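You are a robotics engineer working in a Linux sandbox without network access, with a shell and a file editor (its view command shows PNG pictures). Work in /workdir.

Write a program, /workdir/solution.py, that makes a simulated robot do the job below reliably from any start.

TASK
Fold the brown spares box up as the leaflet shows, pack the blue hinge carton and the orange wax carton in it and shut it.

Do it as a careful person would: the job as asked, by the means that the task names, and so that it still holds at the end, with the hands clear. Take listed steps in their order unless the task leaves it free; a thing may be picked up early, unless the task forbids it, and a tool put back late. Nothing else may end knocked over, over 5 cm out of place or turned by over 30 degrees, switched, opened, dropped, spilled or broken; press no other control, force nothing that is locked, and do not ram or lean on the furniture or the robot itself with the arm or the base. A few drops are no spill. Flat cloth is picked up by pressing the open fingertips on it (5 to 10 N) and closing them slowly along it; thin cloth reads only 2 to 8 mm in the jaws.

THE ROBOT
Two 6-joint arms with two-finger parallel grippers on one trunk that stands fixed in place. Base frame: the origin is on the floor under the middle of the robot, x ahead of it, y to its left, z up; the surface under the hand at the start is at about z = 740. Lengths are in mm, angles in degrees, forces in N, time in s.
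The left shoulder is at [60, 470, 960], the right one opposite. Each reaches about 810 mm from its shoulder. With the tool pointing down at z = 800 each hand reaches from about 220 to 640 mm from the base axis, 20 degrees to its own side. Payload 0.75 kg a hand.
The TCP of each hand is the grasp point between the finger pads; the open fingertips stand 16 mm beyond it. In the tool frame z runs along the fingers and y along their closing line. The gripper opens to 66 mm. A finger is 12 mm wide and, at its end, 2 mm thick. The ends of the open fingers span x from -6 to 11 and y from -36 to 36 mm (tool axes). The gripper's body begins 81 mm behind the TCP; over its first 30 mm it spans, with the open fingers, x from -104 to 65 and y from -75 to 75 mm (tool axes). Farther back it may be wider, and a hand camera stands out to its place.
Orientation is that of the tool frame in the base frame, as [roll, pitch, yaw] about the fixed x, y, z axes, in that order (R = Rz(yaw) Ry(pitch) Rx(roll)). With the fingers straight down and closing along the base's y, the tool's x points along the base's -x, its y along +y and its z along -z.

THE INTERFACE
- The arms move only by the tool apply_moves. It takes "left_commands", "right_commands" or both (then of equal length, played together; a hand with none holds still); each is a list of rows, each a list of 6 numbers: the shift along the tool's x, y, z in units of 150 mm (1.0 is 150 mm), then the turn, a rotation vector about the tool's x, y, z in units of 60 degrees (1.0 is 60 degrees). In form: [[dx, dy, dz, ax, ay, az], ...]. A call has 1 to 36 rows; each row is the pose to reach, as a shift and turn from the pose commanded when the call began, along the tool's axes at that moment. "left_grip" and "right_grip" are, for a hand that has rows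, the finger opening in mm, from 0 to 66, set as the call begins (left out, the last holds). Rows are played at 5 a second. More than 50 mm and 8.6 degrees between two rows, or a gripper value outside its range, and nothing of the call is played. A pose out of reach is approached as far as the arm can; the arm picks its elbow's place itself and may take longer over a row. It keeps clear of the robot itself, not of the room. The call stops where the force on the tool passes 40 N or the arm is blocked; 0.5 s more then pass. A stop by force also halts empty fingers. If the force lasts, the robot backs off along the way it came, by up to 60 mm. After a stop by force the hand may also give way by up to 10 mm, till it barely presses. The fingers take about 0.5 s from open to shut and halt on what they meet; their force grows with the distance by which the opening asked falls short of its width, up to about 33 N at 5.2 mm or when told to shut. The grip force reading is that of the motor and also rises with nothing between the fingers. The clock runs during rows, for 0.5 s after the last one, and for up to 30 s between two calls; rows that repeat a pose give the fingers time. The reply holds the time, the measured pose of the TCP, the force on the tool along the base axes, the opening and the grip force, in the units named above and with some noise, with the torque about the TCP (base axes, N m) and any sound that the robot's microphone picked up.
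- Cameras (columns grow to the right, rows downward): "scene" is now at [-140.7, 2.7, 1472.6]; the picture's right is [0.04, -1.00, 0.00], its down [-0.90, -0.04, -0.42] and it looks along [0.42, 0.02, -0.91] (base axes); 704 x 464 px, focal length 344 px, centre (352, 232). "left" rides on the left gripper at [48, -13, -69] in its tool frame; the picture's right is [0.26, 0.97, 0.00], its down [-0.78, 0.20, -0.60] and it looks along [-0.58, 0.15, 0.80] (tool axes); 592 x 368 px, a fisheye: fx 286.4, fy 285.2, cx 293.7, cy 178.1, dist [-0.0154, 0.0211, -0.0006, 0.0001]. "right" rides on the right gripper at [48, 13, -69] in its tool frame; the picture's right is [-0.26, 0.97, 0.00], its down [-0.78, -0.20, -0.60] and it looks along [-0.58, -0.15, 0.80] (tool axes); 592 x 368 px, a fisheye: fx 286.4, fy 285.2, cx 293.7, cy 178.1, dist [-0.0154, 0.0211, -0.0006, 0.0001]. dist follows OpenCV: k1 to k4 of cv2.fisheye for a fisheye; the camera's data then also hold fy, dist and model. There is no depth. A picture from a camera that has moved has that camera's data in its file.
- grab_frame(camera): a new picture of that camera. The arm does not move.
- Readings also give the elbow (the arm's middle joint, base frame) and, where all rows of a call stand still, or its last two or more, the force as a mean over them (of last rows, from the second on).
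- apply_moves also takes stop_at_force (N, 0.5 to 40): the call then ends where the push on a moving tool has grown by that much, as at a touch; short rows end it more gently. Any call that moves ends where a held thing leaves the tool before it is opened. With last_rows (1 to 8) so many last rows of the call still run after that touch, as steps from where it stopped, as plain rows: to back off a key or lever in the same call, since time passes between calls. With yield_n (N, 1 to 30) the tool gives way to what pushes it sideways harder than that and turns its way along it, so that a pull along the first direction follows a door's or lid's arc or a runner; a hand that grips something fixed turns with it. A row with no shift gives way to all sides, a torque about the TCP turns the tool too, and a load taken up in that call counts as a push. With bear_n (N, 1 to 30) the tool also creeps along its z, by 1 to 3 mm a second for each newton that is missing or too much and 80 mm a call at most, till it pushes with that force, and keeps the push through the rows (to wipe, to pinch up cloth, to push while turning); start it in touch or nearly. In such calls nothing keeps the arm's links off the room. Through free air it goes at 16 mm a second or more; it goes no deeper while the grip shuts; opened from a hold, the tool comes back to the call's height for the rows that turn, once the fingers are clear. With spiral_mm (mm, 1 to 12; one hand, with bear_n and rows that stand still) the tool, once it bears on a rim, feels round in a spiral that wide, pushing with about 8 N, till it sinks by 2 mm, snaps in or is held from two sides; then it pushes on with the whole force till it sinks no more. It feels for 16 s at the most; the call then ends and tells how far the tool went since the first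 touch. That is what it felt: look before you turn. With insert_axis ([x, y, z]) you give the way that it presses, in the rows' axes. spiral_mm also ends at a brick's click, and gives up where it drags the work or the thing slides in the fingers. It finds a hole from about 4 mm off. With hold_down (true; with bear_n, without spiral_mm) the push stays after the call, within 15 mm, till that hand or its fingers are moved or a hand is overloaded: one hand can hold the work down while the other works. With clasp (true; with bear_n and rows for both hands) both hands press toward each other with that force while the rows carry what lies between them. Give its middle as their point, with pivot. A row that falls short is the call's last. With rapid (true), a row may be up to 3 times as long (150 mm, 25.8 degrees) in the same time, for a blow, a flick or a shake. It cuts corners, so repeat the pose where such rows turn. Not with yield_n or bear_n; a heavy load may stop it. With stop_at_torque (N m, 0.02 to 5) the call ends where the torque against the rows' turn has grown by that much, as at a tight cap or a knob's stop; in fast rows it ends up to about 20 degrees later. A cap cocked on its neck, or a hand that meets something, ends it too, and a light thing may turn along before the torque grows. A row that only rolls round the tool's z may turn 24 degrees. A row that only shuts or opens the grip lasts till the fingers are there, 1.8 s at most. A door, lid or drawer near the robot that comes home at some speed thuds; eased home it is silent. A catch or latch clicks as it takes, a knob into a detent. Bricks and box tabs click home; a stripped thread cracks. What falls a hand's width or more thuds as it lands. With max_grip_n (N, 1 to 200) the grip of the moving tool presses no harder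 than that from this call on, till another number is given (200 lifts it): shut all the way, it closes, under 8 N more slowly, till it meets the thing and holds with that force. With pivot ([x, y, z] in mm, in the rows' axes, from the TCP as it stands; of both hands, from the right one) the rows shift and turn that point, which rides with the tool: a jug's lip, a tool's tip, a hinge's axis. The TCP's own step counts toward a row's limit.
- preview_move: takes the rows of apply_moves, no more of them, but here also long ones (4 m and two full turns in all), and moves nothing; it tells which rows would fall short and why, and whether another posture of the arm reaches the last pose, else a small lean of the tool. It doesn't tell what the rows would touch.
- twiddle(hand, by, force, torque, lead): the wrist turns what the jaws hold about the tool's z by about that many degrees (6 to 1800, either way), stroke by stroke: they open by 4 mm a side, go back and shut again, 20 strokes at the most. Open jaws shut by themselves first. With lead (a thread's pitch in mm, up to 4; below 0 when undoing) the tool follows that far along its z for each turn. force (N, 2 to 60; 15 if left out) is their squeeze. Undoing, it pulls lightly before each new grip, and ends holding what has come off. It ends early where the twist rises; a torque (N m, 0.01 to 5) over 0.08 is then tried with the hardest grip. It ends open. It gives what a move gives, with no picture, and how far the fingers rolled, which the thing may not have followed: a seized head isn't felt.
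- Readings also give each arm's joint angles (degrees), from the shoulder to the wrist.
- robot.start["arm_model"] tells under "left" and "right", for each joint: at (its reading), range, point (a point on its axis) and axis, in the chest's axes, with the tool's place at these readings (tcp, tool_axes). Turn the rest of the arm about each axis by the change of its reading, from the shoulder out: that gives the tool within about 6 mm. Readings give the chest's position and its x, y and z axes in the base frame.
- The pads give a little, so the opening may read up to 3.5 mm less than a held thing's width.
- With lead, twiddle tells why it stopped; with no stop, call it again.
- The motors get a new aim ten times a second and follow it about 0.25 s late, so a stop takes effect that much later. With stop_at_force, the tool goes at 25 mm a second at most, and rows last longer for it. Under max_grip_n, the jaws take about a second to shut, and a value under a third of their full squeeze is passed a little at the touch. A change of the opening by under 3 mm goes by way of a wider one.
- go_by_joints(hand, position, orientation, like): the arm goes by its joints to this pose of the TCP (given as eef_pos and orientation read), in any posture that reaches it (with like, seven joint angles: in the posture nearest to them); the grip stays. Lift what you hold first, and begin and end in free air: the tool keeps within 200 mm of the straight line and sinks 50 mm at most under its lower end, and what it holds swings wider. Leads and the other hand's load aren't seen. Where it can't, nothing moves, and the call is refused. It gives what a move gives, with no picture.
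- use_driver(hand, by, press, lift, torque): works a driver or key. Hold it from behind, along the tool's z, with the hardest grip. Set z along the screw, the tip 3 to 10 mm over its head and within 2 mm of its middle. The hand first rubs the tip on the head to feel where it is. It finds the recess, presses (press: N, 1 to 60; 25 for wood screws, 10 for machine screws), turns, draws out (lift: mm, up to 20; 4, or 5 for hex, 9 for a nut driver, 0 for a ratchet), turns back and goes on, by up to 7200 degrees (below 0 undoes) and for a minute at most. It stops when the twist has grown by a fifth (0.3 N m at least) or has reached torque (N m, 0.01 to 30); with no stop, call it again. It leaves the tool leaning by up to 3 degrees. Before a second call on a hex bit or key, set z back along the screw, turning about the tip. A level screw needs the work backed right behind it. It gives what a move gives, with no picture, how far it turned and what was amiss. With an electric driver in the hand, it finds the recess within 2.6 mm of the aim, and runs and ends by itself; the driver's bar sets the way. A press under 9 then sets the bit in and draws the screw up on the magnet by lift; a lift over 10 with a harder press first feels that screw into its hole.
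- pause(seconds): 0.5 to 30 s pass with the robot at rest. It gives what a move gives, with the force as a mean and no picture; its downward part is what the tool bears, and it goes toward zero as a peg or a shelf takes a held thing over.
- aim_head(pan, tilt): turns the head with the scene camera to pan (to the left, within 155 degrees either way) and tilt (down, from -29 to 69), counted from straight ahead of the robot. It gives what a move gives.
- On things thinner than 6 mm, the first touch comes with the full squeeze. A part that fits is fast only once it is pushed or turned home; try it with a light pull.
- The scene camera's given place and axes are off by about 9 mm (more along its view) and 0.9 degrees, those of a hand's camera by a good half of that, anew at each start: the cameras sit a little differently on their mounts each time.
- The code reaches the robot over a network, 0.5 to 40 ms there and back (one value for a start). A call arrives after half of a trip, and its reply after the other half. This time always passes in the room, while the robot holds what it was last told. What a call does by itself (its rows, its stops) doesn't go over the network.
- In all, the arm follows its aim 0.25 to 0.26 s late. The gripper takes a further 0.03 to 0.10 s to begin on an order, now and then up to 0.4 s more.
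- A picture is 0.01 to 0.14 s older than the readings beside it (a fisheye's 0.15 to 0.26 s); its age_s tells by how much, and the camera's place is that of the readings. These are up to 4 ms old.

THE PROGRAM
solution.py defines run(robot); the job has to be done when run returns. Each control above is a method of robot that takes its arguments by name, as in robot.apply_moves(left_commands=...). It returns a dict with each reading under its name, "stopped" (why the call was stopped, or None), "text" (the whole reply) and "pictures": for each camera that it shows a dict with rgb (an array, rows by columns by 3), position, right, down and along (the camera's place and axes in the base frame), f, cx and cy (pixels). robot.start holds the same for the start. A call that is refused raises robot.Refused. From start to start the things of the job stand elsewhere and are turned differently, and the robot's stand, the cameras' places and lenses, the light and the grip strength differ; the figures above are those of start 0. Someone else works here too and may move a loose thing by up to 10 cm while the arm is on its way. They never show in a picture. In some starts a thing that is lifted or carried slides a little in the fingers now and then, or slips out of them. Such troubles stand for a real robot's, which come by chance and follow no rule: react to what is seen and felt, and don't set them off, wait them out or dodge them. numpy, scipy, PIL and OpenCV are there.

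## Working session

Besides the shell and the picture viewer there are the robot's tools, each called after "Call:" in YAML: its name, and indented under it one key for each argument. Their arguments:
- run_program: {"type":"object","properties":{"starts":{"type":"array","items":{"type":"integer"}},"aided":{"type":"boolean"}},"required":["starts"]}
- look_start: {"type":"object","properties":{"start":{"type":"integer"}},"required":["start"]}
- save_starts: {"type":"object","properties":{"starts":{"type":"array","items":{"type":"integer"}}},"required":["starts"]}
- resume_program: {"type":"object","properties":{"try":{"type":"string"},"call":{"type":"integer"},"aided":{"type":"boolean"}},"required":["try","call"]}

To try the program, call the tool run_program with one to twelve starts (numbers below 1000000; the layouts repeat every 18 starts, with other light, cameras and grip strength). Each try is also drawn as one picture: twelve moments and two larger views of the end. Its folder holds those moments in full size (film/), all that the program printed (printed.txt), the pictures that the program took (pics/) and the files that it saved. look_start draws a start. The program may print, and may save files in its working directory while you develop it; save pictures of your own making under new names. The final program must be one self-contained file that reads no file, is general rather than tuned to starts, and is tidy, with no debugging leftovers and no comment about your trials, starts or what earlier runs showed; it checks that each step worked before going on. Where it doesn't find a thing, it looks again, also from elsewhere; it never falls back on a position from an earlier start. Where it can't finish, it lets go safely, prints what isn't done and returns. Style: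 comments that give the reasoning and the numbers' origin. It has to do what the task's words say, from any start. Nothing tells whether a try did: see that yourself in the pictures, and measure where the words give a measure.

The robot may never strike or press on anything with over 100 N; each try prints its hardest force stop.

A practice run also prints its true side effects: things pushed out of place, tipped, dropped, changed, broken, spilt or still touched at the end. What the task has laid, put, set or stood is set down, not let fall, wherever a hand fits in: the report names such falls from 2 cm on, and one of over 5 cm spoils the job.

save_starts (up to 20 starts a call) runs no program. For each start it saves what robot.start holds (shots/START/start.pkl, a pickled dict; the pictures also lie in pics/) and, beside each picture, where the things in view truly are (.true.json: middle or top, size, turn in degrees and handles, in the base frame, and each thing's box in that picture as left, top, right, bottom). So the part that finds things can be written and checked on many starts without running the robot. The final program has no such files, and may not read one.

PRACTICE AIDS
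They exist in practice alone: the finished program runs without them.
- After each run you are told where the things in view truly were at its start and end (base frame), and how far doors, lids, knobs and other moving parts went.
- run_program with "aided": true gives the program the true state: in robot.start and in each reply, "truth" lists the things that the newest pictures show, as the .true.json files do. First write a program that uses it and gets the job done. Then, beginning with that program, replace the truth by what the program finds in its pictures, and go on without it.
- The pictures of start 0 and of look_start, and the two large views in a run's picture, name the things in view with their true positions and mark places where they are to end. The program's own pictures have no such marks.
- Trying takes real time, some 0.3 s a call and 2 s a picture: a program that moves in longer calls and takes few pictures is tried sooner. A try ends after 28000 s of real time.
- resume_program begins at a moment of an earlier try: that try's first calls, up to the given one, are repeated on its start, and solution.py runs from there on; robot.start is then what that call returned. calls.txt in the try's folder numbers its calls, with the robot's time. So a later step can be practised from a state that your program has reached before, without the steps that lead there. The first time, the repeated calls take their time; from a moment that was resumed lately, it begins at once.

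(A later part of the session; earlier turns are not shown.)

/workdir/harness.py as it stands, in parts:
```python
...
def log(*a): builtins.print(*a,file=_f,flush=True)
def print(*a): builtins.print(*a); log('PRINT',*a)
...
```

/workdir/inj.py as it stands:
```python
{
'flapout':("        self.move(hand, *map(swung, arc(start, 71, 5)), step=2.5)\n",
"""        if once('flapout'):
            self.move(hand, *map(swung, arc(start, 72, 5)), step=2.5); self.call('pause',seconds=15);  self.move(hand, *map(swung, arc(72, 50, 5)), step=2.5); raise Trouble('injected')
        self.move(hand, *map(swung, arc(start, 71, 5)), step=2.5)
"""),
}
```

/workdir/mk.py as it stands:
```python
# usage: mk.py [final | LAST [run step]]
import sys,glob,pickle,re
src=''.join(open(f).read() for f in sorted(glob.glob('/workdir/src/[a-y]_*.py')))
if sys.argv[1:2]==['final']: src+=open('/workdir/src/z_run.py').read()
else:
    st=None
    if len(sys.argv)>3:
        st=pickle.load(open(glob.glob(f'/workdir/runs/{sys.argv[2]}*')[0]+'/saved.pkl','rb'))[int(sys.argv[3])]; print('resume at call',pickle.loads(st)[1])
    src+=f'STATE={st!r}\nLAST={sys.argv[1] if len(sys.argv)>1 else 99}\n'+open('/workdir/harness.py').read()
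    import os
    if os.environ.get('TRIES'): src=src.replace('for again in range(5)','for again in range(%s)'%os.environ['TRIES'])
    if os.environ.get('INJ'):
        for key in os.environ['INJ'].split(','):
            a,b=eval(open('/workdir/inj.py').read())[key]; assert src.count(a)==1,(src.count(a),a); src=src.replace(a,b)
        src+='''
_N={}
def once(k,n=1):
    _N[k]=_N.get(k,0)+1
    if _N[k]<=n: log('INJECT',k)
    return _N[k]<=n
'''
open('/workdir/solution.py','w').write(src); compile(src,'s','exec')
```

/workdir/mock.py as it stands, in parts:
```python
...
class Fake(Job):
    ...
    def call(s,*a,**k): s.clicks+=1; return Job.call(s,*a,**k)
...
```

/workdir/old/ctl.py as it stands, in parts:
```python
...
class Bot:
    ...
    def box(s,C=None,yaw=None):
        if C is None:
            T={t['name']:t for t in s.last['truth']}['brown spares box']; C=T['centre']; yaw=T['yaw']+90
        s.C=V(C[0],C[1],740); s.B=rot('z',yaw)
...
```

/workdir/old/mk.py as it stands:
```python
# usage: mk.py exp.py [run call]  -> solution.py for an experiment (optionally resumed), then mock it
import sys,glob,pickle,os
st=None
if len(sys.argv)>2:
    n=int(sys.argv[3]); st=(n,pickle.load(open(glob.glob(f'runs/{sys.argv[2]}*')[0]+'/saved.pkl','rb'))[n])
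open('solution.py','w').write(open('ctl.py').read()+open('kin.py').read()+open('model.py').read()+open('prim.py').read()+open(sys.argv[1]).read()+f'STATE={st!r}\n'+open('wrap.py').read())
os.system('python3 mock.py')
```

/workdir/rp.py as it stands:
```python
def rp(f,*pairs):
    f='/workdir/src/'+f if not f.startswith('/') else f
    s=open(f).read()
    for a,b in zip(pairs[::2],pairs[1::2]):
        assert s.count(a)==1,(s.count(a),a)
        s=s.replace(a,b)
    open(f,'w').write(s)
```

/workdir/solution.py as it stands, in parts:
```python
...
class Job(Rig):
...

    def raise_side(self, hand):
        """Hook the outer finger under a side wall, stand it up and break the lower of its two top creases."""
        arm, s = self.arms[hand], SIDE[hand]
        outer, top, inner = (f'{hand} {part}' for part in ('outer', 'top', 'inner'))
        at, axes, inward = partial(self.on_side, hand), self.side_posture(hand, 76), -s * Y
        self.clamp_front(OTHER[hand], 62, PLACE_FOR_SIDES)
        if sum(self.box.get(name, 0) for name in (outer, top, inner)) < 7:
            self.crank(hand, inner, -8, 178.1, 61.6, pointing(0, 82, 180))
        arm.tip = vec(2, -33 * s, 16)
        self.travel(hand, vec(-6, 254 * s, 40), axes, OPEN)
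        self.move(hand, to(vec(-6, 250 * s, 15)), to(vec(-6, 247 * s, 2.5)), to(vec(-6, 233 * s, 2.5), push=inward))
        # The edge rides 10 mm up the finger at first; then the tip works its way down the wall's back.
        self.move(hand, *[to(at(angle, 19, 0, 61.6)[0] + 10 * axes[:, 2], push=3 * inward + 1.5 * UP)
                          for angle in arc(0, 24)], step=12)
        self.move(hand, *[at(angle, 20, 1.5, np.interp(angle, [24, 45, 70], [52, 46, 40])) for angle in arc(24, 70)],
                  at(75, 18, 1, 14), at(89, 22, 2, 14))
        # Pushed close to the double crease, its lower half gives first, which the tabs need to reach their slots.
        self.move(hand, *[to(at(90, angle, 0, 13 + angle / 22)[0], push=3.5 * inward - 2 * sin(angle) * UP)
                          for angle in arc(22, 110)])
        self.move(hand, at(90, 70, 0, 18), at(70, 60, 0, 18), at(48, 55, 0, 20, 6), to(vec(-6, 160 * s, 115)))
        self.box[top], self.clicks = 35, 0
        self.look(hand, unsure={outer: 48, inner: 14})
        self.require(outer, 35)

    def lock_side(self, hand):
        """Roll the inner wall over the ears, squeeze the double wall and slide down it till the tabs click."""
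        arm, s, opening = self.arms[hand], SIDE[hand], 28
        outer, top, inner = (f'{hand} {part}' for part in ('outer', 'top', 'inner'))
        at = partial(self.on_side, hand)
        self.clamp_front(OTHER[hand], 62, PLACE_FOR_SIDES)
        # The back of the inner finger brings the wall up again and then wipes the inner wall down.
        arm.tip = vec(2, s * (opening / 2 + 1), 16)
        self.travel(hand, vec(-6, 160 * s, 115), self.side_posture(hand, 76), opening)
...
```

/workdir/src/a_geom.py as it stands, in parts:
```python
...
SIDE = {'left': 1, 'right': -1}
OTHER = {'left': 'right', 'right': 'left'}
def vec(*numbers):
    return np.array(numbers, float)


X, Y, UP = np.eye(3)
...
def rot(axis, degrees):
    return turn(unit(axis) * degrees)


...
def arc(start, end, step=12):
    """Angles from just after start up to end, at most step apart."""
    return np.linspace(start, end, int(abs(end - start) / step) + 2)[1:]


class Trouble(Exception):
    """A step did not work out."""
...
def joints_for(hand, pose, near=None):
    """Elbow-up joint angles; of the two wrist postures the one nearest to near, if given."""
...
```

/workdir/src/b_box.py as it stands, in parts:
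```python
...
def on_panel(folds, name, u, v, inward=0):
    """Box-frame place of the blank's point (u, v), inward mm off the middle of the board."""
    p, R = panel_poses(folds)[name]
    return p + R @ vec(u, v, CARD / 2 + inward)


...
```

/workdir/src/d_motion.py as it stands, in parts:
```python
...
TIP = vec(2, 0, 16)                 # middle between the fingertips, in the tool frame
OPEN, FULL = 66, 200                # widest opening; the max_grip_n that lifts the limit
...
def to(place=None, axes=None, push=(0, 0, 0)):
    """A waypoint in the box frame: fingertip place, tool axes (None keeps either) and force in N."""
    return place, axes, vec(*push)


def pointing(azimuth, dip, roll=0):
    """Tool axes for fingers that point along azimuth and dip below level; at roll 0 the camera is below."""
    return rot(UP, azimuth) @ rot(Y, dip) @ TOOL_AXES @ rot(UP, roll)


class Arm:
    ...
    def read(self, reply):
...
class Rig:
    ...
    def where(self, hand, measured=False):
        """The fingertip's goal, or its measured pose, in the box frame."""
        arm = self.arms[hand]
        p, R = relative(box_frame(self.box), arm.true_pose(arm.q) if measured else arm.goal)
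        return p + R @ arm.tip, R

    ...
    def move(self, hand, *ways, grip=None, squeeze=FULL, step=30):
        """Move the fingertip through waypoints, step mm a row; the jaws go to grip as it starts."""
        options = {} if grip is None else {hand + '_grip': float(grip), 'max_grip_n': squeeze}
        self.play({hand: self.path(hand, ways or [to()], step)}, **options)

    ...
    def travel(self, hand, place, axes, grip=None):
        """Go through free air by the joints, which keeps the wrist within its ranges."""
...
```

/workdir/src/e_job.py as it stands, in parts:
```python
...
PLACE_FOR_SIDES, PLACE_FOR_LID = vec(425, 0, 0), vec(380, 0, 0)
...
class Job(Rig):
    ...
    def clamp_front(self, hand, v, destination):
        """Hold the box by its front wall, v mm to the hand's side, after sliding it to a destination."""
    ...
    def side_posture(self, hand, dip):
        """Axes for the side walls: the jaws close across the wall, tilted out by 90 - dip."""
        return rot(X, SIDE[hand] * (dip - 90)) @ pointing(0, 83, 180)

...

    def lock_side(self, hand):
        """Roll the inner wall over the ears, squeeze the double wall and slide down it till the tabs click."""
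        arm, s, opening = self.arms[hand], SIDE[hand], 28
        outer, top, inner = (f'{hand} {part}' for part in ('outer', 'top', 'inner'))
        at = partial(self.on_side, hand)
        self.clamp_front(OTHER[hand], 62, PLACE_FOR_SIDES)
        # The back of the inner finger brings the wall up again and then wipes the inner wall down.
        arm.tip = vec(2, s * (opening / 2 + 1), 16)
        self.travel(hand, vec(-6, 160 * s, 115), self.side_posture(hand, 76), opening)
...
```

```bash
cd /workdir && for r in $(ls -d runs/065* | head -1) $(ls -d runs/066* | head -1) $(ls -d runs/079* | head -1) $(ls -d runs/080* | head -1); do echo == $r; awk '/def lock_side/,/def locate/' $r/solution.py | sed -n 16,25p; done; for r in runs/065* runs/066* runs/079* runs/080* runs/081*; do echo == $r; grep -E "lock_side:(1[7-9]|2[0-1])|NOTE" $r/log.txt | sed -E 's/ +/ /g; s/ e\[[^]]*\]//; s/lock_side/l/; s/raise_side/r/; s/^#[0-9]+ //' | cut -c1-90; done
```

```text
== runs/065_start10
        for _ in range(3):
            # Rising while the jaws shut eases the tabs over the floor; a light grip then slides them home.
            self.move(hand, to(vec(-6, 105 * s, 24)), grip=0, step=3)
            self.move(hand, grip=0, squeeze=4)
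            self.move(hand, to(vec(-6, 105.5 * s, 10), push=-6 * UP), step=3)
            if self.clicks >= 2:
                break
        self.move(hand, grip=30)
        self.lift(hand, 80)
        self.stand_by(hand)
== runs/066_start3
        for _ in range(5):
            # Rising while the jaws shut eases the tabs over the floor. Opened to the double wall's
            # thickness, the jaws then slide down it and take the tabs home.
            self.move(hand, to(vec(-6, 105 * s, 24)), grip=0, step=3)
            self.move(hand, grip=9.5)
            self.move(hand, to(vec(-6, 105.5 * s, 10), push=-6 * UP), step=3)
            if self.clicks >= 2:
                break
        self.move(hand, grip=30)
        self.lift(hand, 80)
== runs/079_start27
        for _ in range(5):
            # Rising while the jaws shut eases the tabs over the floor. Opened to the double wall's
            # thickness, the jaws then slide down it and take the tabs home.
            self.move(hand, to(vec(-6, 105 * s, 24)), grip=0, step=3)
            self.move(hand, to(), to(), grip=8)
            self.move(hand, to(vec(-6, 105.5 * s, 10), push=-8 * UP), step=3)
            if self.clicks >= 2:
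                break
        self.move(hand, grip=30)
        self.lift(hand, 80)
== runs/080_start27
        for _ in range(5):
            # Rising while the jaws shut eases the tabs over the floor; bearing down works them into
            # their slots. Loosened to the double wall's thickness, the jaws then slide and wipe them home.
            self.move(hand, to(vec(-6, 105 * s, 24)), grip=0, step=3)
            self.move(hand, *[to(vec(-6, 105.5 * s, 10), push=-7 * UP)] * 12, step=3)
            if self.clicks < 2:
                self.move(hand, *[to(push=-6 * UP)] * 3, grip=9.5)
            if self.clicks >= 2:
                break
        self.move(hand, to(vec(-6, 105 * s, 20)), grip=30)
== runs/065_start10
l:17 R[-8 -105 18] F[13 16 -13] w8.4/27 | rt=71 ri=110
l:18 R[-8 -105 19] F[11 14 -12] w9.0/6 |
NOTE 289 heard click, click
l:19 R[-9 -106 6] F[0 0 8] w9.3/3 | rt=82 ri=98
l:17 L[-4 106 20] F[12 -13 -12] w8.1/30 | lt=71 li=109
l:18 L[-5 107 20] F[10 -12 -12] w9.0/6 | x=421 yaw=0
NOTE 329 heard click, click
l:19 L[-6 107 7] F[2 -2 8] w9.3/3 | lt=83 li=98
== runs/065_start11
l:17 R[-9 -103 19] F[11 14 -14] w8.6/16 | rt=70 ri=110
l:18 R[-10 -103 19] F[11 15 -13] w8.6/16 | yaw=1
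NOTE 325 heard click, click
l:19 R[-10 -103 17] F[-8 -7 22] w8.6/16 | x=427 rt=80 ri=100
l:17 L[-3 107 20] F[10 -11 -10] w8.6/17 | lt=70 li=110
l:18 L[-4 107 21] F[10 -9 -11] w8.6/17 |
NOTE 365 heard click, click
l:19 L[-3 107 19] F[-6 5 25] w8.6/17 | lt=80 li=100
== runs/065_start3
l:17 R[-8 -106 18] F[8 8 -13] w8.2/32 | yaw=1 rt=70 ri=110
l:18 R[-8 -106 19] F[8 9 -12] w9.1/6 |
NOTE 292 heard click, click
l:19 R[-8 -107 7] F[1 3 8] w9.4/4 | rt=82 ri=99
l:17 L[-5 107 18] F[13 -14 -11] w8.6/15 | lt=71 li=110
l:18 L[-5 107 18] F[12 -14 -12] w8.6/14 |
NOTE 332 heard click, click
l:19 L[-5 106 16] F[-7 6 22] w8.9/16 | lt=80 li=100
== runs/065_start5
l:17 R[-6 -105 19] F[12 15 -14] w8.4/20 | rt=70 ri=110
l:18 R[-6 -105 19] F[10 12 -13] w8.4/19 |
l:19 R[-6 -105 19] F[-8 -6 25] w8.4/20 | rt=73 ri=107
l:17 R[-8 -106 19] F[0 1 -13] w8.4/20 | y=-2 yaw=0 rt=75 ri=105
l:18 R[-8 -106 20] F[-1 -1 -12] w8.4/20 |
l:19 R[-5 -105 18] F[-6 -4 26] w8.4/20 | yaw=1
l:17 R[-8 -106 19] F[1 1 -13] w8.4/20 | rt=77 ri=103
l:18 R[-8 -106 19] F[0 1 -13] w8.4/20 |
l:19 R[-5 -105 18] F[-4 -2 23] w8.4/19 |
NOTE 388 heard click, click
l:17 R[-9 -105 17] F[16 18 -16] w8.4/29 | x=422 lo=1
l:18 R[-9 -106 18] F[6 8 -14] w9.2/5 | yaw=0
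l:19 R[-10 -105 5] F[-4 -3 7] w9.7/3 |
l:17 L[-5 105 18] F[12 -14 -14] w8.1/29 | li=110
l:18 L[-7 106 18] F[14 -15 -12] w8.9/5 |
NOTE 431 heard click, click
l:19 L[-7 106 6] F[1 -4 6] w9.5/3 | li=97
== runs/065_start9
l:17 R[-10 -104 17] F[12 16 -14] w8.4/20 | x=424 y=2 yaw=1 rt=70 ri=110
l:18 R[-10 -104 18] F[12 16 -14] w8.4/20 |
NOTE 289 heard click, click
l:19 R[-9 -104 14] F[-13 -11 21] w8.6/21 | rt=80 ri=100
l:17 L[-7 106 18] F[14 -17 -13] w8.4/19 | y=0 li=110 lt=71
l:18 L[-7 106 18] F[13 -16 -13] w8.4/20 |
NOTE 329 heard click, click
l:19 L[-7 105 16] F[-8 8 22] w8.8/20 | li=100 lt=80
== runs/066_start3
== runs/079_start27
l:18 R[-6 -107 18] F[12 16 -13] w8.4/25 | x=421 y=-2 yaw=-1 ri=110 rt=70
l:19 R[-6 -107 18] F[12 15 -13] w8.4/25 |
l:20 R[-5 -107 16] F[-8 -8 26] w8.4/25 | ri=105 rt=75
l:18 R[-7 -108 19] F[0 0 -12] w8.4/25 |
l:19 R[-6 -108 19] F[0 0 -12] w8.4/24 |
l:20 R[-4 -107 16] F[-7 -7 24] w8.4/25 |
l:18 R[-7 -108 17] F[0 0 -14] w8.4/25 | ri=103 rt=77
l:19 R[-7 -108 18] F[4 5 -15] w8.4/25 |
l:20 R[-4 -107 16] F[-6 -6 25] w8.4/25 |
l:18 R[-7 -108 18] F[2 3 -14] w8.4/25 | ri=101 rt=80
l:19 R[-7 -108 18] F[2 4 -14] w8.4/25 |
NOTE 315 heard click, click
l:20 R[-4 -106 16] F[-2 -1 24] w8.4/26 |
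l:18 L[-9 106 17] F[15 -17 -14] w8.4/18 | x=424 y=-2 yaw=-1 lt=69 li=111
l:19 L[-9 106 18] F[14 -16 -13] w8.4/18 |
NOTE 360 heard click, click
l:20 L[-8 106 14] F[-2 1 22] w8.8/19 | lt=80 li=100
== runs/080_start27
l:18 R[-5 -107 19] F[12 14 -12] w8.4/17 | ri=111 rt=69
NOTE 305 heard click, click
l:19 R[-4 -107 15] F[-3 -2 21] w8.4/18 | ri=100 rt=80
l:18 L[-8 106 18] F[15 -17 -14] w8.0/33 | lt=70 li=110
l:19 L[-7 107 18] F[-8 6 28] w8.0/33 | lt=72 li=108
l:21 L[-10 107 4] F[-4 3 7] w10.4/2 | lt=76 li=104
l:18 L[-11 108 13] F[3 -3 -16] w8.4/33 | y=1 yaw=-1 tilt=2 lt=74 li=106
l:19 L[-9 107 3] F[1 -4 12] w8.0/33 | tilt=0 lt=77 li=104
l:21 L[-9 107 3] F[0 0 8] w9.6/1 | y=-1
l:18 L[-10 108 12] F[2 -3 -17] w8.0/32 | y=1 tilt=2
l:19 L[-9 107 3] F[-3 2 10] w8.0/31 | y=-1 yaw=-1 tilt=0
l:21 L[-9 108 3] F[0 0 7] w10.0/1 | lt=78 li=102
l:18 L[-11 109 13] F[6 -6 -16] w8.0/34 | x=423 y=1 tilt=2 lt=76 li=104
l:19 L[-9 108 3] F[4 -6 9] w8.0/32 | tilt=0 lt=78 li=102
l:21 L[-10 108 4] F[-6 4 7] w10.0/1 |
l:18 L[-9 109 15] F[11 -12 -16] w8.4/33 | tilt=3
l:19 L[-9 108 3] F[-3 1 8] w8.0/33 | y=-1 tilt=0
l:21 L[-9 108 4] F[-7 5 8] w9.6/0 | lt=80 li=101
NOTE 390 heard click, click
l:18 L[-7 107 16] F[13 -14 -14] w8.0/34 |
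l:19 L[-7 108 11] F[-3 2 20] w8.0/33 |
== runs/081_start27
l:18 R[-6 -105 20] F[8 12 -11] w14.0/9 | x=421 y=-2 yaw=-1 tilt=2 ri=102 rt=72
NOTE 305 heard click, click
l:19 R[-4 -107 12] F[-4 -4 18] w8.4/14 | tilt=0 ri=100 rt=81
l:18 L[-9 106 20] F[15 -17 -11] w10.8/6 | tilt=2 lt=69 li=108
NOTE 349 heard click, click
l:19 L[-6 106 12] F[-3 2 18] w8.4/15 | tilt=0 lt=80 li=100
```

```bash
cd /workdir && python3 - <<'E'
from rp import rp
rp('e_job.py', "self.move(hand, *[to(vec(-6, 105.5 * s, 10), push=-7 * UP)] * 8, step=3)",
"""place = vec(-6, 106 * s, self.where(hand, measured=True)[0][2] - 8)
            self.move(hand, *[to(place, push=-force * UP) for force in arc(0, 18, 2)], *[to(push=-18 * UP)] * 3)""")
E
TRIES=1 python3 mk.py 14 082_start29 11
```

```text
resume at call 317
```

Call:
resume_program:
  try: "082_start29"
  call: 317
  aided: true

```text
start 29: the program ran to its end; ended at 600 s after 17 calls; force stops 1, the hardest at 40 N; side effects: none; picture: runs/083_start29/film.png
truly, at the start (base frame, mm): brown spares box middle [358.0, 20.0, 741.0], turned -63.0 degrees; blue hinge carton middle [368.0, 291.0, 749.0], turned 166.0 degrees; brown spares box inside top [362.0, 22.0, 743.0], turned -63.0 degrees; orange wax carton middle [398.0, -280.0, 749.0], turned 38.0 degrees; brown spares box left back ear middle [382.0, 184.0, 741.0], turned to 0.0 degrees (shut 90.0, open 0.0); brown spares box left lid wing middle [477.0, 217.0, 741.0], turned to 0.0 degrees (shut 90.0, open 0.0); brown spares box left outer wall middle [294.0, 144.0, 741.0], turned to 0.0 degrees (shut 90.0, open 0.0); brown spares box left wall top middle [278.0, 175.0, 741.0], turned to 0.0 degrees (shut 90.0, open 0.0); brown spares box left inner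 wall middle [262.0, 206.0, 741.0], turned to 0.0 degrees (shut 90.0, open 0.0); brown spares box back wall middle [445.0, 65.0, 741.0], turned to -0.0 degrees (shut 90.0, open 0.0); brown spares box lid middle [531.0, 109.0, 741.0], turned to -0.0 degrees (shut 90.0, open 0.0); brown spares box tuck flap middle [613.0, 152.0, 741.0], turned to -0.0 degrees (shut 90.0, open 0.0); brown spares box left front ear middle [210.0, 95.0, 741.0], turned to -0.0 degrees (shut 90.0, open 0.0); brown spares box front wall middle [271.0, -25.0, 741.0], turned to 0.0 degrees (shut 90.0, open 0.0); brown spares box right front ear middle [334.0, -144.0, 741.0], turned to -0.0 degrees (shut 90.0, open 0.0); brown spares box right lid wing middle [588.0, 3.0, 741.0], turned to 0.0 degrees (shut 90.0, open 0.0)
truly, at the end (base frame, mm): brown spares box middle [422.0, -5.0, 741.0], turned -90.0 degrees; blue hinge carton middle [324.0, 437.0, 749.0], turned 90.0 degrees; brown spares box inside top [426.0, -5.0, 743.0], turned -90.0 degrees; orange wax carton middle [285.0, -295.0, 749.0], turned 90.0 degrees; brown spares box left inner wall middle [424.0, 204.0, 742.0], turned to 0.5 degrees (shut 90.0, open 0.0); brown spares box left lid wing middle [499.0, 115.0, 871.0], turned to 0.1 degrees (shut 90.0, open 0.0); brown spares box right lid wing middle [498.0, -126.0, 871.0], turned to -3.5 degrees (shut 90.0, open 0.0); brown spares box left wall top middle [424.0, 170.0, 742.0], turned to -0.6 degrees (shut 90.0, open 0.0); brown spares box right wall top middle [421.0, -110.0, 805.0], turned to 81.3 degrees (shut 90.0, open 0.0); brown spares box left front ear middle [386.0, 104.0, 772.0], turned to 82.3 degrees (shut 90.0, open 0.0); brown spares box right front ear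 middle [385.0, -110.0, 772.0], turned to 89.6 degrees (shut 90.0, open 0.0); brown spares box right outer wall middle [421.0, -113.0, 773.0], turned to 89.6 degrees (shut 90.0, open 0.0); brown spares box left outer wall middle [423.0, 135.0, 742.0], turned to 0.5 degrees (shut 90.0, open 0.0); brown spares box right inner wall middle [421.0, -106.0, 774.0], turned to 98.0 degrees (shut 90.0, open 0.0); brown spares box left back ear middle [462.0, 104.0, 774.0], turned to 81.3 degrees (shut 90.0, open 0.0); brown spares box right back ear middle [460.0, -110.0, 774.0], turned to 89.6 degrees (shut 90.0, open 0.0)
truly, parts that move: brown spares box left back ear turns from 90 (shut) to 0 (open) degrees: 0 at the start, -77.3 to 146.7 on the way, 81.3 at the end; brown spares box left lid wing turns from 90 (shut) to 0 (open) degrees: 0 at the start, 0 to 0.5 on the way, 0.1 at the end; brown spares box left outer wall turns from 90 (shut) to 0 (open) degrees: 0 at the start, -1.9 to 1.8 on the way, 0.5 at the end; brown spares box left wall top turns from 90 (shut) to 0 (open) degrees: 0 at the start, -0.8 to 0.7 on the way, -0.6 at the end; brown spares box left inner wall turns from 90 (shut) to 0 (open) degrees: 0 at the start, 0 to 1 on the way, 0.5 at the end; brown spares box back wall turns from 90 (shut) to 0 (open) degrees: -0 at the start, -0.4 to 161.9 on the way, 85.9 at the end; brown spares box lid turns from 90 (shut) to 0 (open) degrees: -0 at the start, -13.5 to 11.9 on the way, -0.1 at the end; brown spares box tuck flap turns from 90 (shut) to 0 (open) degrees: -0 at the start, -0 to -0 on the way, -0 at the end
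Trying to lock the right wall: stopped in row 2 (right hand): the force on the tool passed its limit at 40 N (the readings are from after the stop); the commanded pose is now the measured one
gave up lock the right wall
```

```bash
cd /workdir && sed -E 's/ +/ /g' runs/083_start29/log.txt | cut -c1-170
```

```text
STEP 11 lock the right wall after call 317 t=569
#318~lock_side:8 R[-7 -161 115] e[-1.1 -0.6 0.2] F[10 8 -3] w28.1/0 | x=423 y=-3 ri=12 lfe=82 front=90 rt=36 rw=-4 ro=46 lbe=81 rfe=87 rbe=81 back=84
#319 lock_side:9 R[-7 -153 76] e[-1. 0.3 1.9] F[1 1 4] w28.1/0 | rt=38 ro=48
#320 lock_side:10 R[-5 -87 62] e[ 1.2 -2.8 -0.7] F[-7 -8 7] w28.1/1 | ri=23 rt=85 ro=90 rfe=90 rbe=90
#321 lock_side:12 R[-2 -111 16] e[ 4. -1.1 2.2] F[2 -2 10] w28.9/4 | ri=59 rt=99 back=86
#322 lock_side:18 R[-7 -105 20] e[-1.1 0.4 -5.5] F[10 13 -13] w16.5/10 | x=421 y=-5 yaw=-1 tilt=2 ri=96 rt=75
NOTE 323 heard click, click
#323 lock_side:20 R[-6 -108 5] e[-0.1 -1.9 -6.4] F[3 2 20] w8.6/14 | tilt=0 ri=100 rt=81
STOP 324 stopped in row 2 (right hand): the force on the tool passed its limit at 40 N (the reading
#324 lock_side:23 R[-8 -109 4] e[ -2.5 -3.8 -16.2] F[0 0 0] w14.9/0 | ri=98
PRINT Trying to lock the right wall: stopped in row 2 (right hand): the force on the tool passed its limit at 40 N (the readings are from after the stop); the commanded p
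BYJ 325 right back_off
#327 back_off:14 R[-8 -109 5] e[ 0.5 -0.2 0.8] F[-4 -4 -1] w30.8/0 |
#328 back_off:15 R[-9 -109 112] e[-0.2 0.1 1.6] F[2 1 -6] w30.8/0 |
#329~stand_by:7 R[-79 -292 189] e[ 0.2 -0.3 -0.9] F[10 3 0] w65.9/0 |
BYJ 329 left back_off
#331 let_go:6 L[-69 61 31] e[-0.4 -0.2 -0. ] F[1 -2 -1] w1.9/25 | x=422 yaw=-0
#332 let_go:7 L[-104 88 97] e[-0.9 -3.5 -0.3] F[8 -10 -3] w30.0/0 |
#333~stand_by:7 L[-77 288 189] e[ 0.2 -0.1 -1.3] F[10 -5 -2] w65.9/0 |
#334~stand_by:7 L[-77 288 189] e[-0.4 -0.1 -0.7] F[10 -4 -1] w65.9/0 |
PRINT gave up lock the right wall
```

```bash
cd /workdir && python3 - <<'E'
import re
s=open('src/e_job.py').read()
a=s.index("    def lock_side(self, hand):"); b=s.index("        self.move(hand, to(vec(-6, 105 * s, 20)), grip=30)")
new='''    def roll_side(self, hand):
        """Stand a side wall up again and wipe its inner wall down over the ears; the jaws end astride both."""
        arm, s, opening = self.arms[hand], SIDE[hand], 28
        outer, top, inner = (f'{hand} {part}' for part in ('outer', 'top', 'inner'))
        at, outer_tip = partial(self.on_side, hand), vec(2, -s * opening / 2, 16)
        if self.box[top] + self.box[inner] < 85:
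            # The inner wall still points up, so the back of the inner finger gets behind it.
            arm.tip, first = vec(2, s * (opening / 2 + 1), 16), at(48, 55, 0, 18, 6)
            ways = [at(angle, rolled, angle / 30, 17) for angle, rolled in ((65, 70), (80, 85), (90, 105))]
        else:
            # Rolled before, it lies on the ears, where a finger would jam it. The hand tilts to stay above it.
            arm.tip, axes = outer_tip, self.side_posture(hand, 35)
            first, *ways = [to(on_panel({outer: angle}, outer, -6, s * np.interp(angle, [50, 90], [168, 158]), -2),
                               axes, -s * angle / 30 * Y) for angle in arc(self.box[outer] - 24, 90)]
        self.travel(hand, first[0] + (0, 7 * s, 40), first[1], opening)
        self.move(hand, first)
        self.move(hand, *ways, step=10)
        arm.tip = outer_tip
        self.move(hand, *[to(vec(-6, 109.5 * s, height), self.side_posture(hand, dip), (0, -3 * s, -3))
                          for height, dip in ((46, 78), (37, 86), (30, 90), (14, 90))], step=6)

    def lock_side(self, hand):
        """Roll the inner wall over the ears, squeeze the double wall and slide down it till the tabs click."""
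        arm, s = self.arms[hand], SIDE[hand]
        outer, top, inner = (f'{hand} {part}' for part in ('outer', 'top', 'inner'))
        self.clamp_front(OTHER[hand], 62, PLACE_FOR_SIDES)
        self.roll_side(hand)
        self.call('pause', seconds=6)               # the lower crease sets, and will draw the tabs down
        arm.tip = TIP
        for _ in range(6):
            # Rising while the jaws shut eases the tabs over the floor. A light grip frees the ears
            # between the walls, so that the inner wall can follow the fingers down.
            self.move(hand, to(vec(-6, 105 * s, 24)), grip=0, step=3)
            self.move(hand, grip=0, squeeze=4)
            self.move(hand, *[to(vec(-6, 105.5 * s, 10), push=-7 * UP)] * 5, step=3)
            if self.clicks < 2:
                self.move(hand, *[to(push=-5 * UP)] * 4, grip=9.5)
            if self.clicks >= 2:
                break
            self.move(hand, to(vec(-6, 105 * s, 22)))
'''
open('src/e_job.py','w').write(s[:a]+new+s[b:])
E
cat inj.py | cut -c1-220; sed -n 1,200p mock.py | cut -c1-200 | head -70
```

```text
{
'flapout':("        self.move(hand, *map(swung, arc(start, 71, 5)), step=2.5)\n",
"""        if once('flapout'):
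            self.move(hand, *map(swung, arc(start, 72, 5)), step=2.5); self.call('pause',seconds=15);  self.move(hand, *map(swung, arc(72, 50, 5)), step=2.5); raise Trouble('injected')
        self.move(hand, *map(swung, arc(start, 71, 5)), step=2.5)
"""),
}
"""Kinematic stand-in: checks reach, joint limits and clearances of the whole plan for a layout."""
exec(open('/workdir/dv.py').read())
from scipy.spatial import cKDTree
import functools
_m=open('/workdir/model.py').read(); exec(_m[_m.index('def _boxpts'):_m.index('def pdist')].replace('def hand(','@functools.lru_cache(None)\ndef handpts('))
def pdist(P,sh,i):
    Q=(P-sh.shifts[i])@sh.turns[i]; return np.hypot(np.maximum(-depth_in(NAMES[i],Q),0),Q[:,2]-1.5)-1.5
def here():
    f=sys._getframe(1); o=[]
    while f:
        if f.f_code.co_filename.endswith('e_job.py') or f.f_code.co_name=='travel': o.append(f'{f.f_code.co_name}:{f.f_lineno-f.f_code.co_firstlineno}')
        f=f.f_back
    return o
class Mock:
    class Refused(Exception): pass
    def __init__(s,n):
        s.start=pickle.load(open(f'/workdir/shots/{n}/start.pkl','rb')); s.T={}
        for c in ('scene','left','right'): s.T.update({t['name']:t for t in json.load(open(f'/workdir/shots/{n}/pics/000_{c}.true.json'))['things']})
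        s.st=dict(s.start); s.n=s.pics=0; s.q={h:jq(s.st,h) for h in SIDE}; s.c={h:tool_pose(h,s.q[h]) for h in SIDE}; s.held={}
        s.cart={k:dict(x=s.T[k]['centre'][0],y=s.T[k]['centre'][1],yaw=s.T[k]['yaw']) for k in CARTONS}
    def check(s,h,W):
        if not hasattr(s,'job'): return
        job=s.job; sh=Shape(job.box); w=s.st[h+'_grip_width']; p,R=s.c[h]; q=s.q[h]; free=W is not None and s.free
        def note(k,d): W[k]=min(W.get(k,99),round(float(d)))
        if q[1]>70 or q[2]>178 or q[2]<12 or q[4]>126 or q[4]<-105 or abs(q[3])>175 or abs(q[5])>175: W['limit']=q.round()
        pts={n:P@R.T+p for n,P in handpts(round(w),h).items()}
        for n,P in pts.items():
            d=np.hypot(np.maximum(P[:,0]-176,0),np.maximum(abs(P[:,2]-812)-23,0)).min()
            if d<8: note(n+'-chest',d)
            if n[0]!='f' and P[:,2].min()<748: note(n+'-table',P[:,2].min()-740)
            if P[:,0].max()>610 : note(n+'-far',610-P[:,0].max()); W['at']=P[P[:,0].argmax()].round()
            for k,c in s.cart.items():
                if k in s.held: continue
                Q=(P-box_frame(c)[0])@box_frame(c)[1]-(0,0,9); d=np.linalg.norm(np.maximum(abs(Q)-CARTONS[k][1]/2,0),axis=1).min()
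                if d<(4 if any(w in s.at for w in ('pick','park','pack','set_down')) else 20): note(n+'-'+k[:4],d)
            if free:
                for i in range(len(NAMES)):
                    d=pdist(P,sh,i).min()
                    if d<8: note(n+'-'+NAMES[i],d)
        for k in s.held:
            c=compose(s.c[CARTONS[k][0]],s.held[k]); z=CARTONS[k][1]/2; P=_boxpts((-z[0],z[0]),(-z[1],z[1]),(0,2*z[2]))@c[1].T+c[0]
            for i in range(1,len(NAMES)):
                d=pdist(P,sh,i).min()
                if d<6: note(k[:4]+'-'+NAMES[i],d)
        o=OTHER[h]; B=np.vstack(list(handpts(round(s.st[o+'_grip_width']),o).values()))[::3]@s.c[o][1].T+s.c[o][0]
        d=cKDTree(B).query(np.vstack(list(pts.values()))[::3],distance_upper_bound=30)[0].min()
        if d<25: note('HANDS',d)
    def finish(s,h,W):
        if W: print(' ',s.n,h[0],s.at,*[f'{k} {v}' for k,v in W.items()])
        p,R=s.c[h]; s.st[h+'_eef_pos']=list(p); s.st[h+'_orientation']=list(Rotation.from_matrix(R).as_euler('xyz',degrees=True)); s.st[h+'_joint angles']=list(np.insert(s.q[h],2,0))
    def apply_moves(s,**k):
        s.n+=1; s.st=dict(s.st); json.dumps(k); s.at=' '.join(here()[:3]); s.free=any(w in s.at for w in ('travel','pack','carry'))
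        for h in SIDE:
            rows=k.get(h+'_commands'); W={}
            if rows is None: continue
            if h+'_grip' in k:
                g=k[h+'_grip']; m=k.get('max_grip_n'); name=[n for n in CARTONS if CARTONS[n][0]==h][0]
                if name in s.held: c=compose(s.c[h],s.held.pop(name)); s.cart[name]=dict(x=c[0][0],y=c[0][1],yaw=np.degrees(np.arctan2(c[1][1,0],c[1][0,0])))
                if (g,m)==(30,20): g=CARTONS[name][1][1]; s.held[name]=relative(s.c[h],box_frame(s.cart[name]))
                s.st[h+'_grip_width']=60 if m==12 else 55.7 if (g,m)==(44,200) else max(g,1.9)
            p0,R0=s.c[h]
            for r in rows:
                c=p0+R0@np.array(r[:3])*150,R0@turn(60*np.array(r[3:])); assert steps_needed(s.c[h],c,50,8.6)==1
                q=joints_for(h,c,s.q[h])
                if np.abs(q-s.q[h]).max()>25: W['jump']=q.round()
                s.c[h]=c; s.q[h]=q; s.check(h,W)
            s.finish(h,W)
        s.st['t']+=0.5+0.2*len(k.get('left_commands') or k['right_commands']); return s.st
    def go_by_joints(s,hand,position,orientation,like):
        s.n+=1; s.at='BYJ '+' '.join(here()[:3]); s.free=True; W={}
```

```bash
cd /workdir && python3 - <<'E'
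s=open('inj.py').read()
s=s.replace("{\n","{\n'redo':(\"                step()\\n\",\"                if once('redo'): raise Trouble('injected')\\n                step()\\n\"),\n",1)
open('inj.py','w').write(s)
E
cp src/e_job.py /tmp/e.py; sed -i 's/if self.box\[top\] + self.box\[inner\] < 85:/if 0:/' src/e_job.py; python3 mock.py 14 5 | grep -E "roll_side|lock_side|layout|Error|error"; cp /tmp/e.py src/e_job.py; INJ=redo TRIES=2 python3 mk.py 14 082_start29 11
```

```text
  294 r travel:13 roll_side:14 lock_side:5 f+-right inner -1 f--right inner -1
  295 r travel:13 roll_side:14 lock_side:5 f+-right inner -1 f--right inner -1
  296 r travel:13 roll_side:14 lock_side:5 f+-right inner -1 f--right inner -1
  299 r roll_side:18 lock_side:5 jump [  39.   30.  102.   47.   27. -178.] limit [  39.   30.  102.   47.   27. -178.]
  341 l travel:13 roll_side:14 lock_side:5 f--left inner -1 f+-left inner -1
  342 l travel:13 roll_side:14 lock_side:5 f+-left inner -1 f--left inner -1
  343 l travel:13 roll_side:14 lock_side:5 f+-left inner -1 f--left inner -1
  346 l roll_side:18 lock_side:5 jump [  39.   30.  102.   47.   27. -178.] limit [  39.   30.  102.   47.   27. -178.]
layout 5 362 calls 81 pics 746 s
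resume at call 317
```

```bash
cd /workdir && cat > t.py <<'E'
exec(open('/workdir/dv.py').read())
for dip in (35,40,45,50,55,60,76):
    ax=rot(X,-(dip-90))@pointing(0,83,180)
    print(dip,*[joints_for('right',(vec(419,-v,740+z)-ax@vec(2,14,16),ax)).round() for v,z in ((170,70),(160,30),(110,50))])
E
python3 t.py
```

```text
35 [ 22.  28. 119.  93.  45. 126.] [ 23.  35. 117. 100.  45. 119.] [ 30.  34. 113. 100.  41. 126.]
40 [ 24.  26. 118.  87.  40. 133.] [ 25.  33. 117.  95.  40. 125.] [ 32.  33. 111.  93.  36. 134.]
45 [ 26.  25. 117.  79.  36. 142.] [ 27.  32. 115.  88.  35. 132.] [ 33.  31. 110.  83.  31. 144.]
50 [ 28.  24. 115.  69.  33. 152.] [ 29.  31. 114.  79.  31. 143.] [ 35.  31. 108.  71.  29. 157.]
55 [ 30.  23. 113.  57.  31. 164.] [ 31.  30. 112.  66.  28. 155.] [ 37.  31. 105.  56.  27. 172.]
60 [ 32.  23. 111.  45.  31. 178.] [ 33.  30. 110.  52.  26. 170.] [  39.   31.  102.   42.   28. -173.]
76 [  38.   26.  102.   10.   39. -148.] [  39.   31.  101.   11.   33. -148.] [  44.   34.   92.    8.   40. -140.]
```

```bash
cd /workdir && python3 - <<'E'
s=open('src/e_job.py').read()
a=s.index("    def roll_side(self, hand):"); b=s.index("        self.move(hand, *[to(vec(-6, 109.5 * s, height)")
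new='''    def roll_side(self, hand):
        """Stand a side wall up again and wipe its inner wall down over the ears; the jaws end astride both."""
        arm, s, opening, at = self.arms[hand], SIDE[hand], 28, partial(self.on_side, hand)
        if self.box[f'{hand} top'] + self.box[f'{hand} inner'] < 85:
            # The inner wall still points up, so the back of the inner finger gets behind it.
            arm.tip = vec(2, s * (opening / 2 + 1), 16)
            self.travel(hand, vec(-6, 160 * s, 115), self.side_posture(hand, 76), opening)
            self.move(hand, at(48, 55, 0, 18, 6))
            self.move(hand, *[at(angle, rolled, angle / 30, 17) for angle, rolled in ((65, 70), (80, 85), (90, 105))],
                      step=10)
        else:
            # Rolled before, it lies on the ears, where a finger would jam it; open and tilted, the jaws clear it.
            arm.tip = vec(2, -s * OPEN / 2, 16)
            self.travel(hand, vec(-6, 175 * s, 100), self.side_posture(hand, 64), OPEN)
            self.move(hand, to(vec(-6, 175 * s, 46)))
            for width in (OPEN, 53, 40, opening):
                arm.tip = vec(2, -s * width / 2, 16)
                self.move(hand, to(vec(-6, 110 * s, 48), push=-3 * s * Y), grip=width, step=8)
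        arm.tip = vec(2, -s * opening / 2, 16)
'''
open('src/e_job.py','w').write(s[:a]+new+s[b:])
E
cp src/e_job.py /tmp/e.py; sed -i "s/if self.box\[f'{hand} top'\] + .*< 85:/if 0:/" src/e_job.py; python3 mock.py 14 5 | grep -E "roll_side|lock_side|layout|Error|error"; cp /tmp/e.py src/e_job.py; INJ=redo TRIES=2 python3 mk.py 14 082_start29 11
```

```text
layout 5 366 calls 81 pics 722 s
resume at call 317
```

Call:
resume_program:
  try: "082_start29"
  call: 335
  aided: true

```text
start 29: the program ran to its end; ended at 789 s after 95 calls; force stops 0; side effects: spares box front is still touched; picture: runs/084_start29/film.png
truly, at the start (base frame, mm): brown spares box middle [358.0, 20.0, 741.0], turned -63.0 degrees; blue hinge carton middle [368.0, 291.0, 749.0], turned 166.0 degrees; brown spares box inside top [362.0, 22.0, 743.0], turned -63.0 degrees; orange wax carton middle [398.0, -280.0, 749.0], turned 38.0 degrees; brown spares box left back ear middle [382.0, 184.0, 741.0], turned to 0.0 degrees (shut 90.0, open 0.0); brown spares box left lid wing middle [477.0, 217.0, 741.0], turned to 0.0 degrees (shut 90.0, open 0.0); brown spares box left outer wall middle [294.0, 144.0, 741.0], turned to 0.0 degrees (shut 90.0, open 0.0); brown spares box left wall top middle [278.0, 175.0, 741.0], turned to 0.0 degrees (shut 90.0, open 0.0); brown spares box left inner wall middle [262.0, 206.0, 741.0], turned to 0.0 degrees (shut 90.0, open 0.0); brown spares box back wall middle [445.0, 65.0, 741.0], turned to -0.0 degrees (shut 90.0, open 0.0); brown spares box lid middle [531.0, 109.0, 741.0], turned to -0.0 degrees (shut 90.0, open 0.0); brown spares box tuck flap middle [613.0, 152.0, 741.0], turned to -0.0 degrees (shut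 90.0, open 0.0); brown spares box left front ear middle [210.0, 95.0, 741.0], turned to -0.0 degrees (shut 90.0, open 0.0); brown spares box front wall middle [271.0, -25.0, 741.0], turned to 0.0 degrees (shut 90.0, open 0.0); brown spares box right front ear middle [334.0, -144.0, 741.0], turned to -0.0 degrees (shut 90.0, open 0.0); brown spares box right lid wing middle [588.0, 3.0, 741.0], turned to 0.0 degrees (shut 90.0, open 0.0)
truly, at the end (base frame, mm): brown spares box middle [424.0, -3.0, 742.0], turned -90.0 degrees; blue hinge carton middle [324.0, 437.0, 749.0], turned 90.0 degrees; brown spares box inside top [428.0, -3.0, 743.0], turned -90.0 degrees; orange wax carton middle [285.0, -295.0, 749.0], turned 90.0 degrees; brown spares box front wall middle [358.0, -4.0, 773.0], turned to 90.1 degrees (shut 90.0, open 0.0); brown spares box right inner wall middle [425.0, -104.0, 774.0], turned to 91.0 degrees (shut 90.0, open 0.0); brown spares box right wall top middle [425.0, -108.0, 805.0], turned to 88.4 degrees (shut 90.0, open 0.0); brown spares box right outer wall middle [425.0, -112.0, 773.0], turned to 89.6 degrees (shut 90.0, open 0.0); brown spares box right back ear middle [464.0, -108.0, 774.0], turned to 89.5 degrees (shut 90.0, open 0.0); brown spares box back wall middle [493.0, -2.0, 773.0], turned to 86.0 degrees (shut 90.0, open 0.0); brown spares box right lid wing middle [502.0, -123.0, 871.0], turned to -3.7 degrees (shut 90.0, open 0.0); brown spares box lid middle [500.0, -2.0, 869.0], turned to -0.1 degrees (shut 90.0, open 0.0); brown spares box left inner wall middle [423.0, 98.0, 773.0], turned to 86.1 degrees (shut 90.0, open 0.0); brown spares box left wall top middle [423.0, 102.0, 804.0], turned to 93.2 degrees (shut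 90.0, open 0.0); brown spares box left outer wall middle [423.0, 105.0, 773.0], turned to 89.6 degrees (shut 90.0, open 0.0); brown spares box tuck flap middle [506.0, -2.0, 962.0], turned to -0.0 degrees (shut 90.0, open 0.0)
truly, parts that move: brown spares box left back ear turns from 90 (shut) to 0 (open) degrees: 0 at the start, 0 to 90 on the way, 89.6 at the end; brown spares box left lid wing turns from 90 (shut) to 0 (open) degrees: 0 at the start, 0 to 0.1 on the way, 0 at the end; brown spares box left outer wall turns from 90 (shut) to 0 (open) degrees: 0 at the start, -0.1 to 90.4 on the way, 89.6 at the end; brown spares box left wall top turns from 90 (shut) to 0 (open) degrees: 0 at the start, -0.8 to 93.5 on the way, 93.2 at the end; brown spares box left inner wall turns from 90 (shut) to 0 (open) degrees: 0 at the start, 0 to 109.5 on the way, 86.1 at the end; brown spares box back wall turns from 90 (shut) to 0 (open) degrees: -0 at the start, -0 to 86 on the way, 86 at the end; brown spares box lid turns from 90 (shut) to 0 (open) degrees: -0 at the start, -0.2 to -0 on the way, -0.1 at the end; brown spares box tuck flap turns from 90 (shut) to 0 (open) degrees: -0 at the start, -0 to -0 on the way, -0 at the end
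Trying to lock the right wall: injected
```

```bash
cd /workdir && cat > lk.sh <<'E'
for r in "$@"; do echo == $r; grep -E "roll_side|lock_side|NOTE|STOP" $r/log.txt | sed -E 's/ +/ /g; s/ e\[[^]]*\]//; s/lock_side/l/; s/roll_side/r/; s/^#[0-9]+ //' | cut -c1-100; done
E
sh lk.sh runs/084*
```

```text
== runs/084_start29
#340~r:13 R[-5 -175 100] F[-8 -6 2] w65.6/0 |
r:14 R[-6 -175 45] F[-2 -1 2] w65.6/0 |
r:17 R[-5 -109 49] F[-10 -12 5] w65.9/1 | rfe=90 ro=90
r:17 R[-3 -109 49] F[11 7 -6] w53.2/1 | x=424 y=-2 yaw=1
r:17 R[-3 -108 50] F[12 7 -5] w40.5/0 |
r:17 R[-4 -107 51] F[11 7 -5] w28.6/1 | yaw=2
r:19 R[-7 -107 10] F[3 -1 4] w28.4/2 | y=0 ri=89 rt=72
l:11 R[-12 -104 15] F[12 17 -13] w8.4/18 | y=-3 yaw=1 tilt=2 lo=2 ri=110 rt=70
l:12 R[-12 -104 15] F[11 15 -14] w8.4/18 |
l:13 R[-12 -104 9] F[-5 -3 18] w8.4/17 | tilt=0 ri=108 rt=72
l:15 R[-12 -105 3] F[1 4 6] w9.5/0 | ri=104 rt=76
l:18 R[-10 -105 19] F[2 2 -10] w10.0/1 | tilt=2
l:11 R[-9 -104 21] F[4 6 -12] w8.4/25 | rt=77
l:12 R[-9 -105 21] F[4 4 -11] w9.2/5 |
NOTE 355 heard click, click
l:13 R[-8 -104 5] F[1 4 8] w9.2/4 | tilt=0 ri=99 rt=81
l:19 R[-6 -105 20] F[1 1 -7] w30.2/0 |
l:20 R[-6 -105 91] F[1 1 -7] w30.2/0 |
#394~r:6 L[-5 160 114] F[10 -8 -4] w28.1/0 |
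r:7 L[-6 153 74] F[1 -1 4] w28.1/0 | lo=48
r:8 L[-5 87 62] F[-9 7 6] w28.1/0 | lfe=90 lo=90 lbe=90 li=21
r:19 L[-2 110 15] F[0 5 9] w29.2/3 | li=59
l:11 L[-6 107 17] F[11 -13 -14] w8.4/21 | li=110
l:12 L[-6 107 18] F[12 -14 -13] w8.9/5 |
NOTE 401 heard click, click
l:13 L[-6 107 6] F[2 -3 9] w9.2/4 | yaw=1 li=97
l:19 L[-7 106 20] F[2 0 -7] w30.0/0 |
l:20 L[-6 104 89] F[1 -1 -8] w30.0/0 |
```

```bash
cd /workdir; ls v pics | head -60; awk 'length>120{print FILENAME": "FNR": "length}' src/*.py; python3 -m pyflakes --version
```

```text
pics:

v:
a.png
all0.png
all1.png
b.png
src/a_geom.py: 146: 121
src/e_job.py: 241: 127
src/e_job.py: 322: 121
src/e_job.py: 860: 123
python3.13: No module named pyflakes
```

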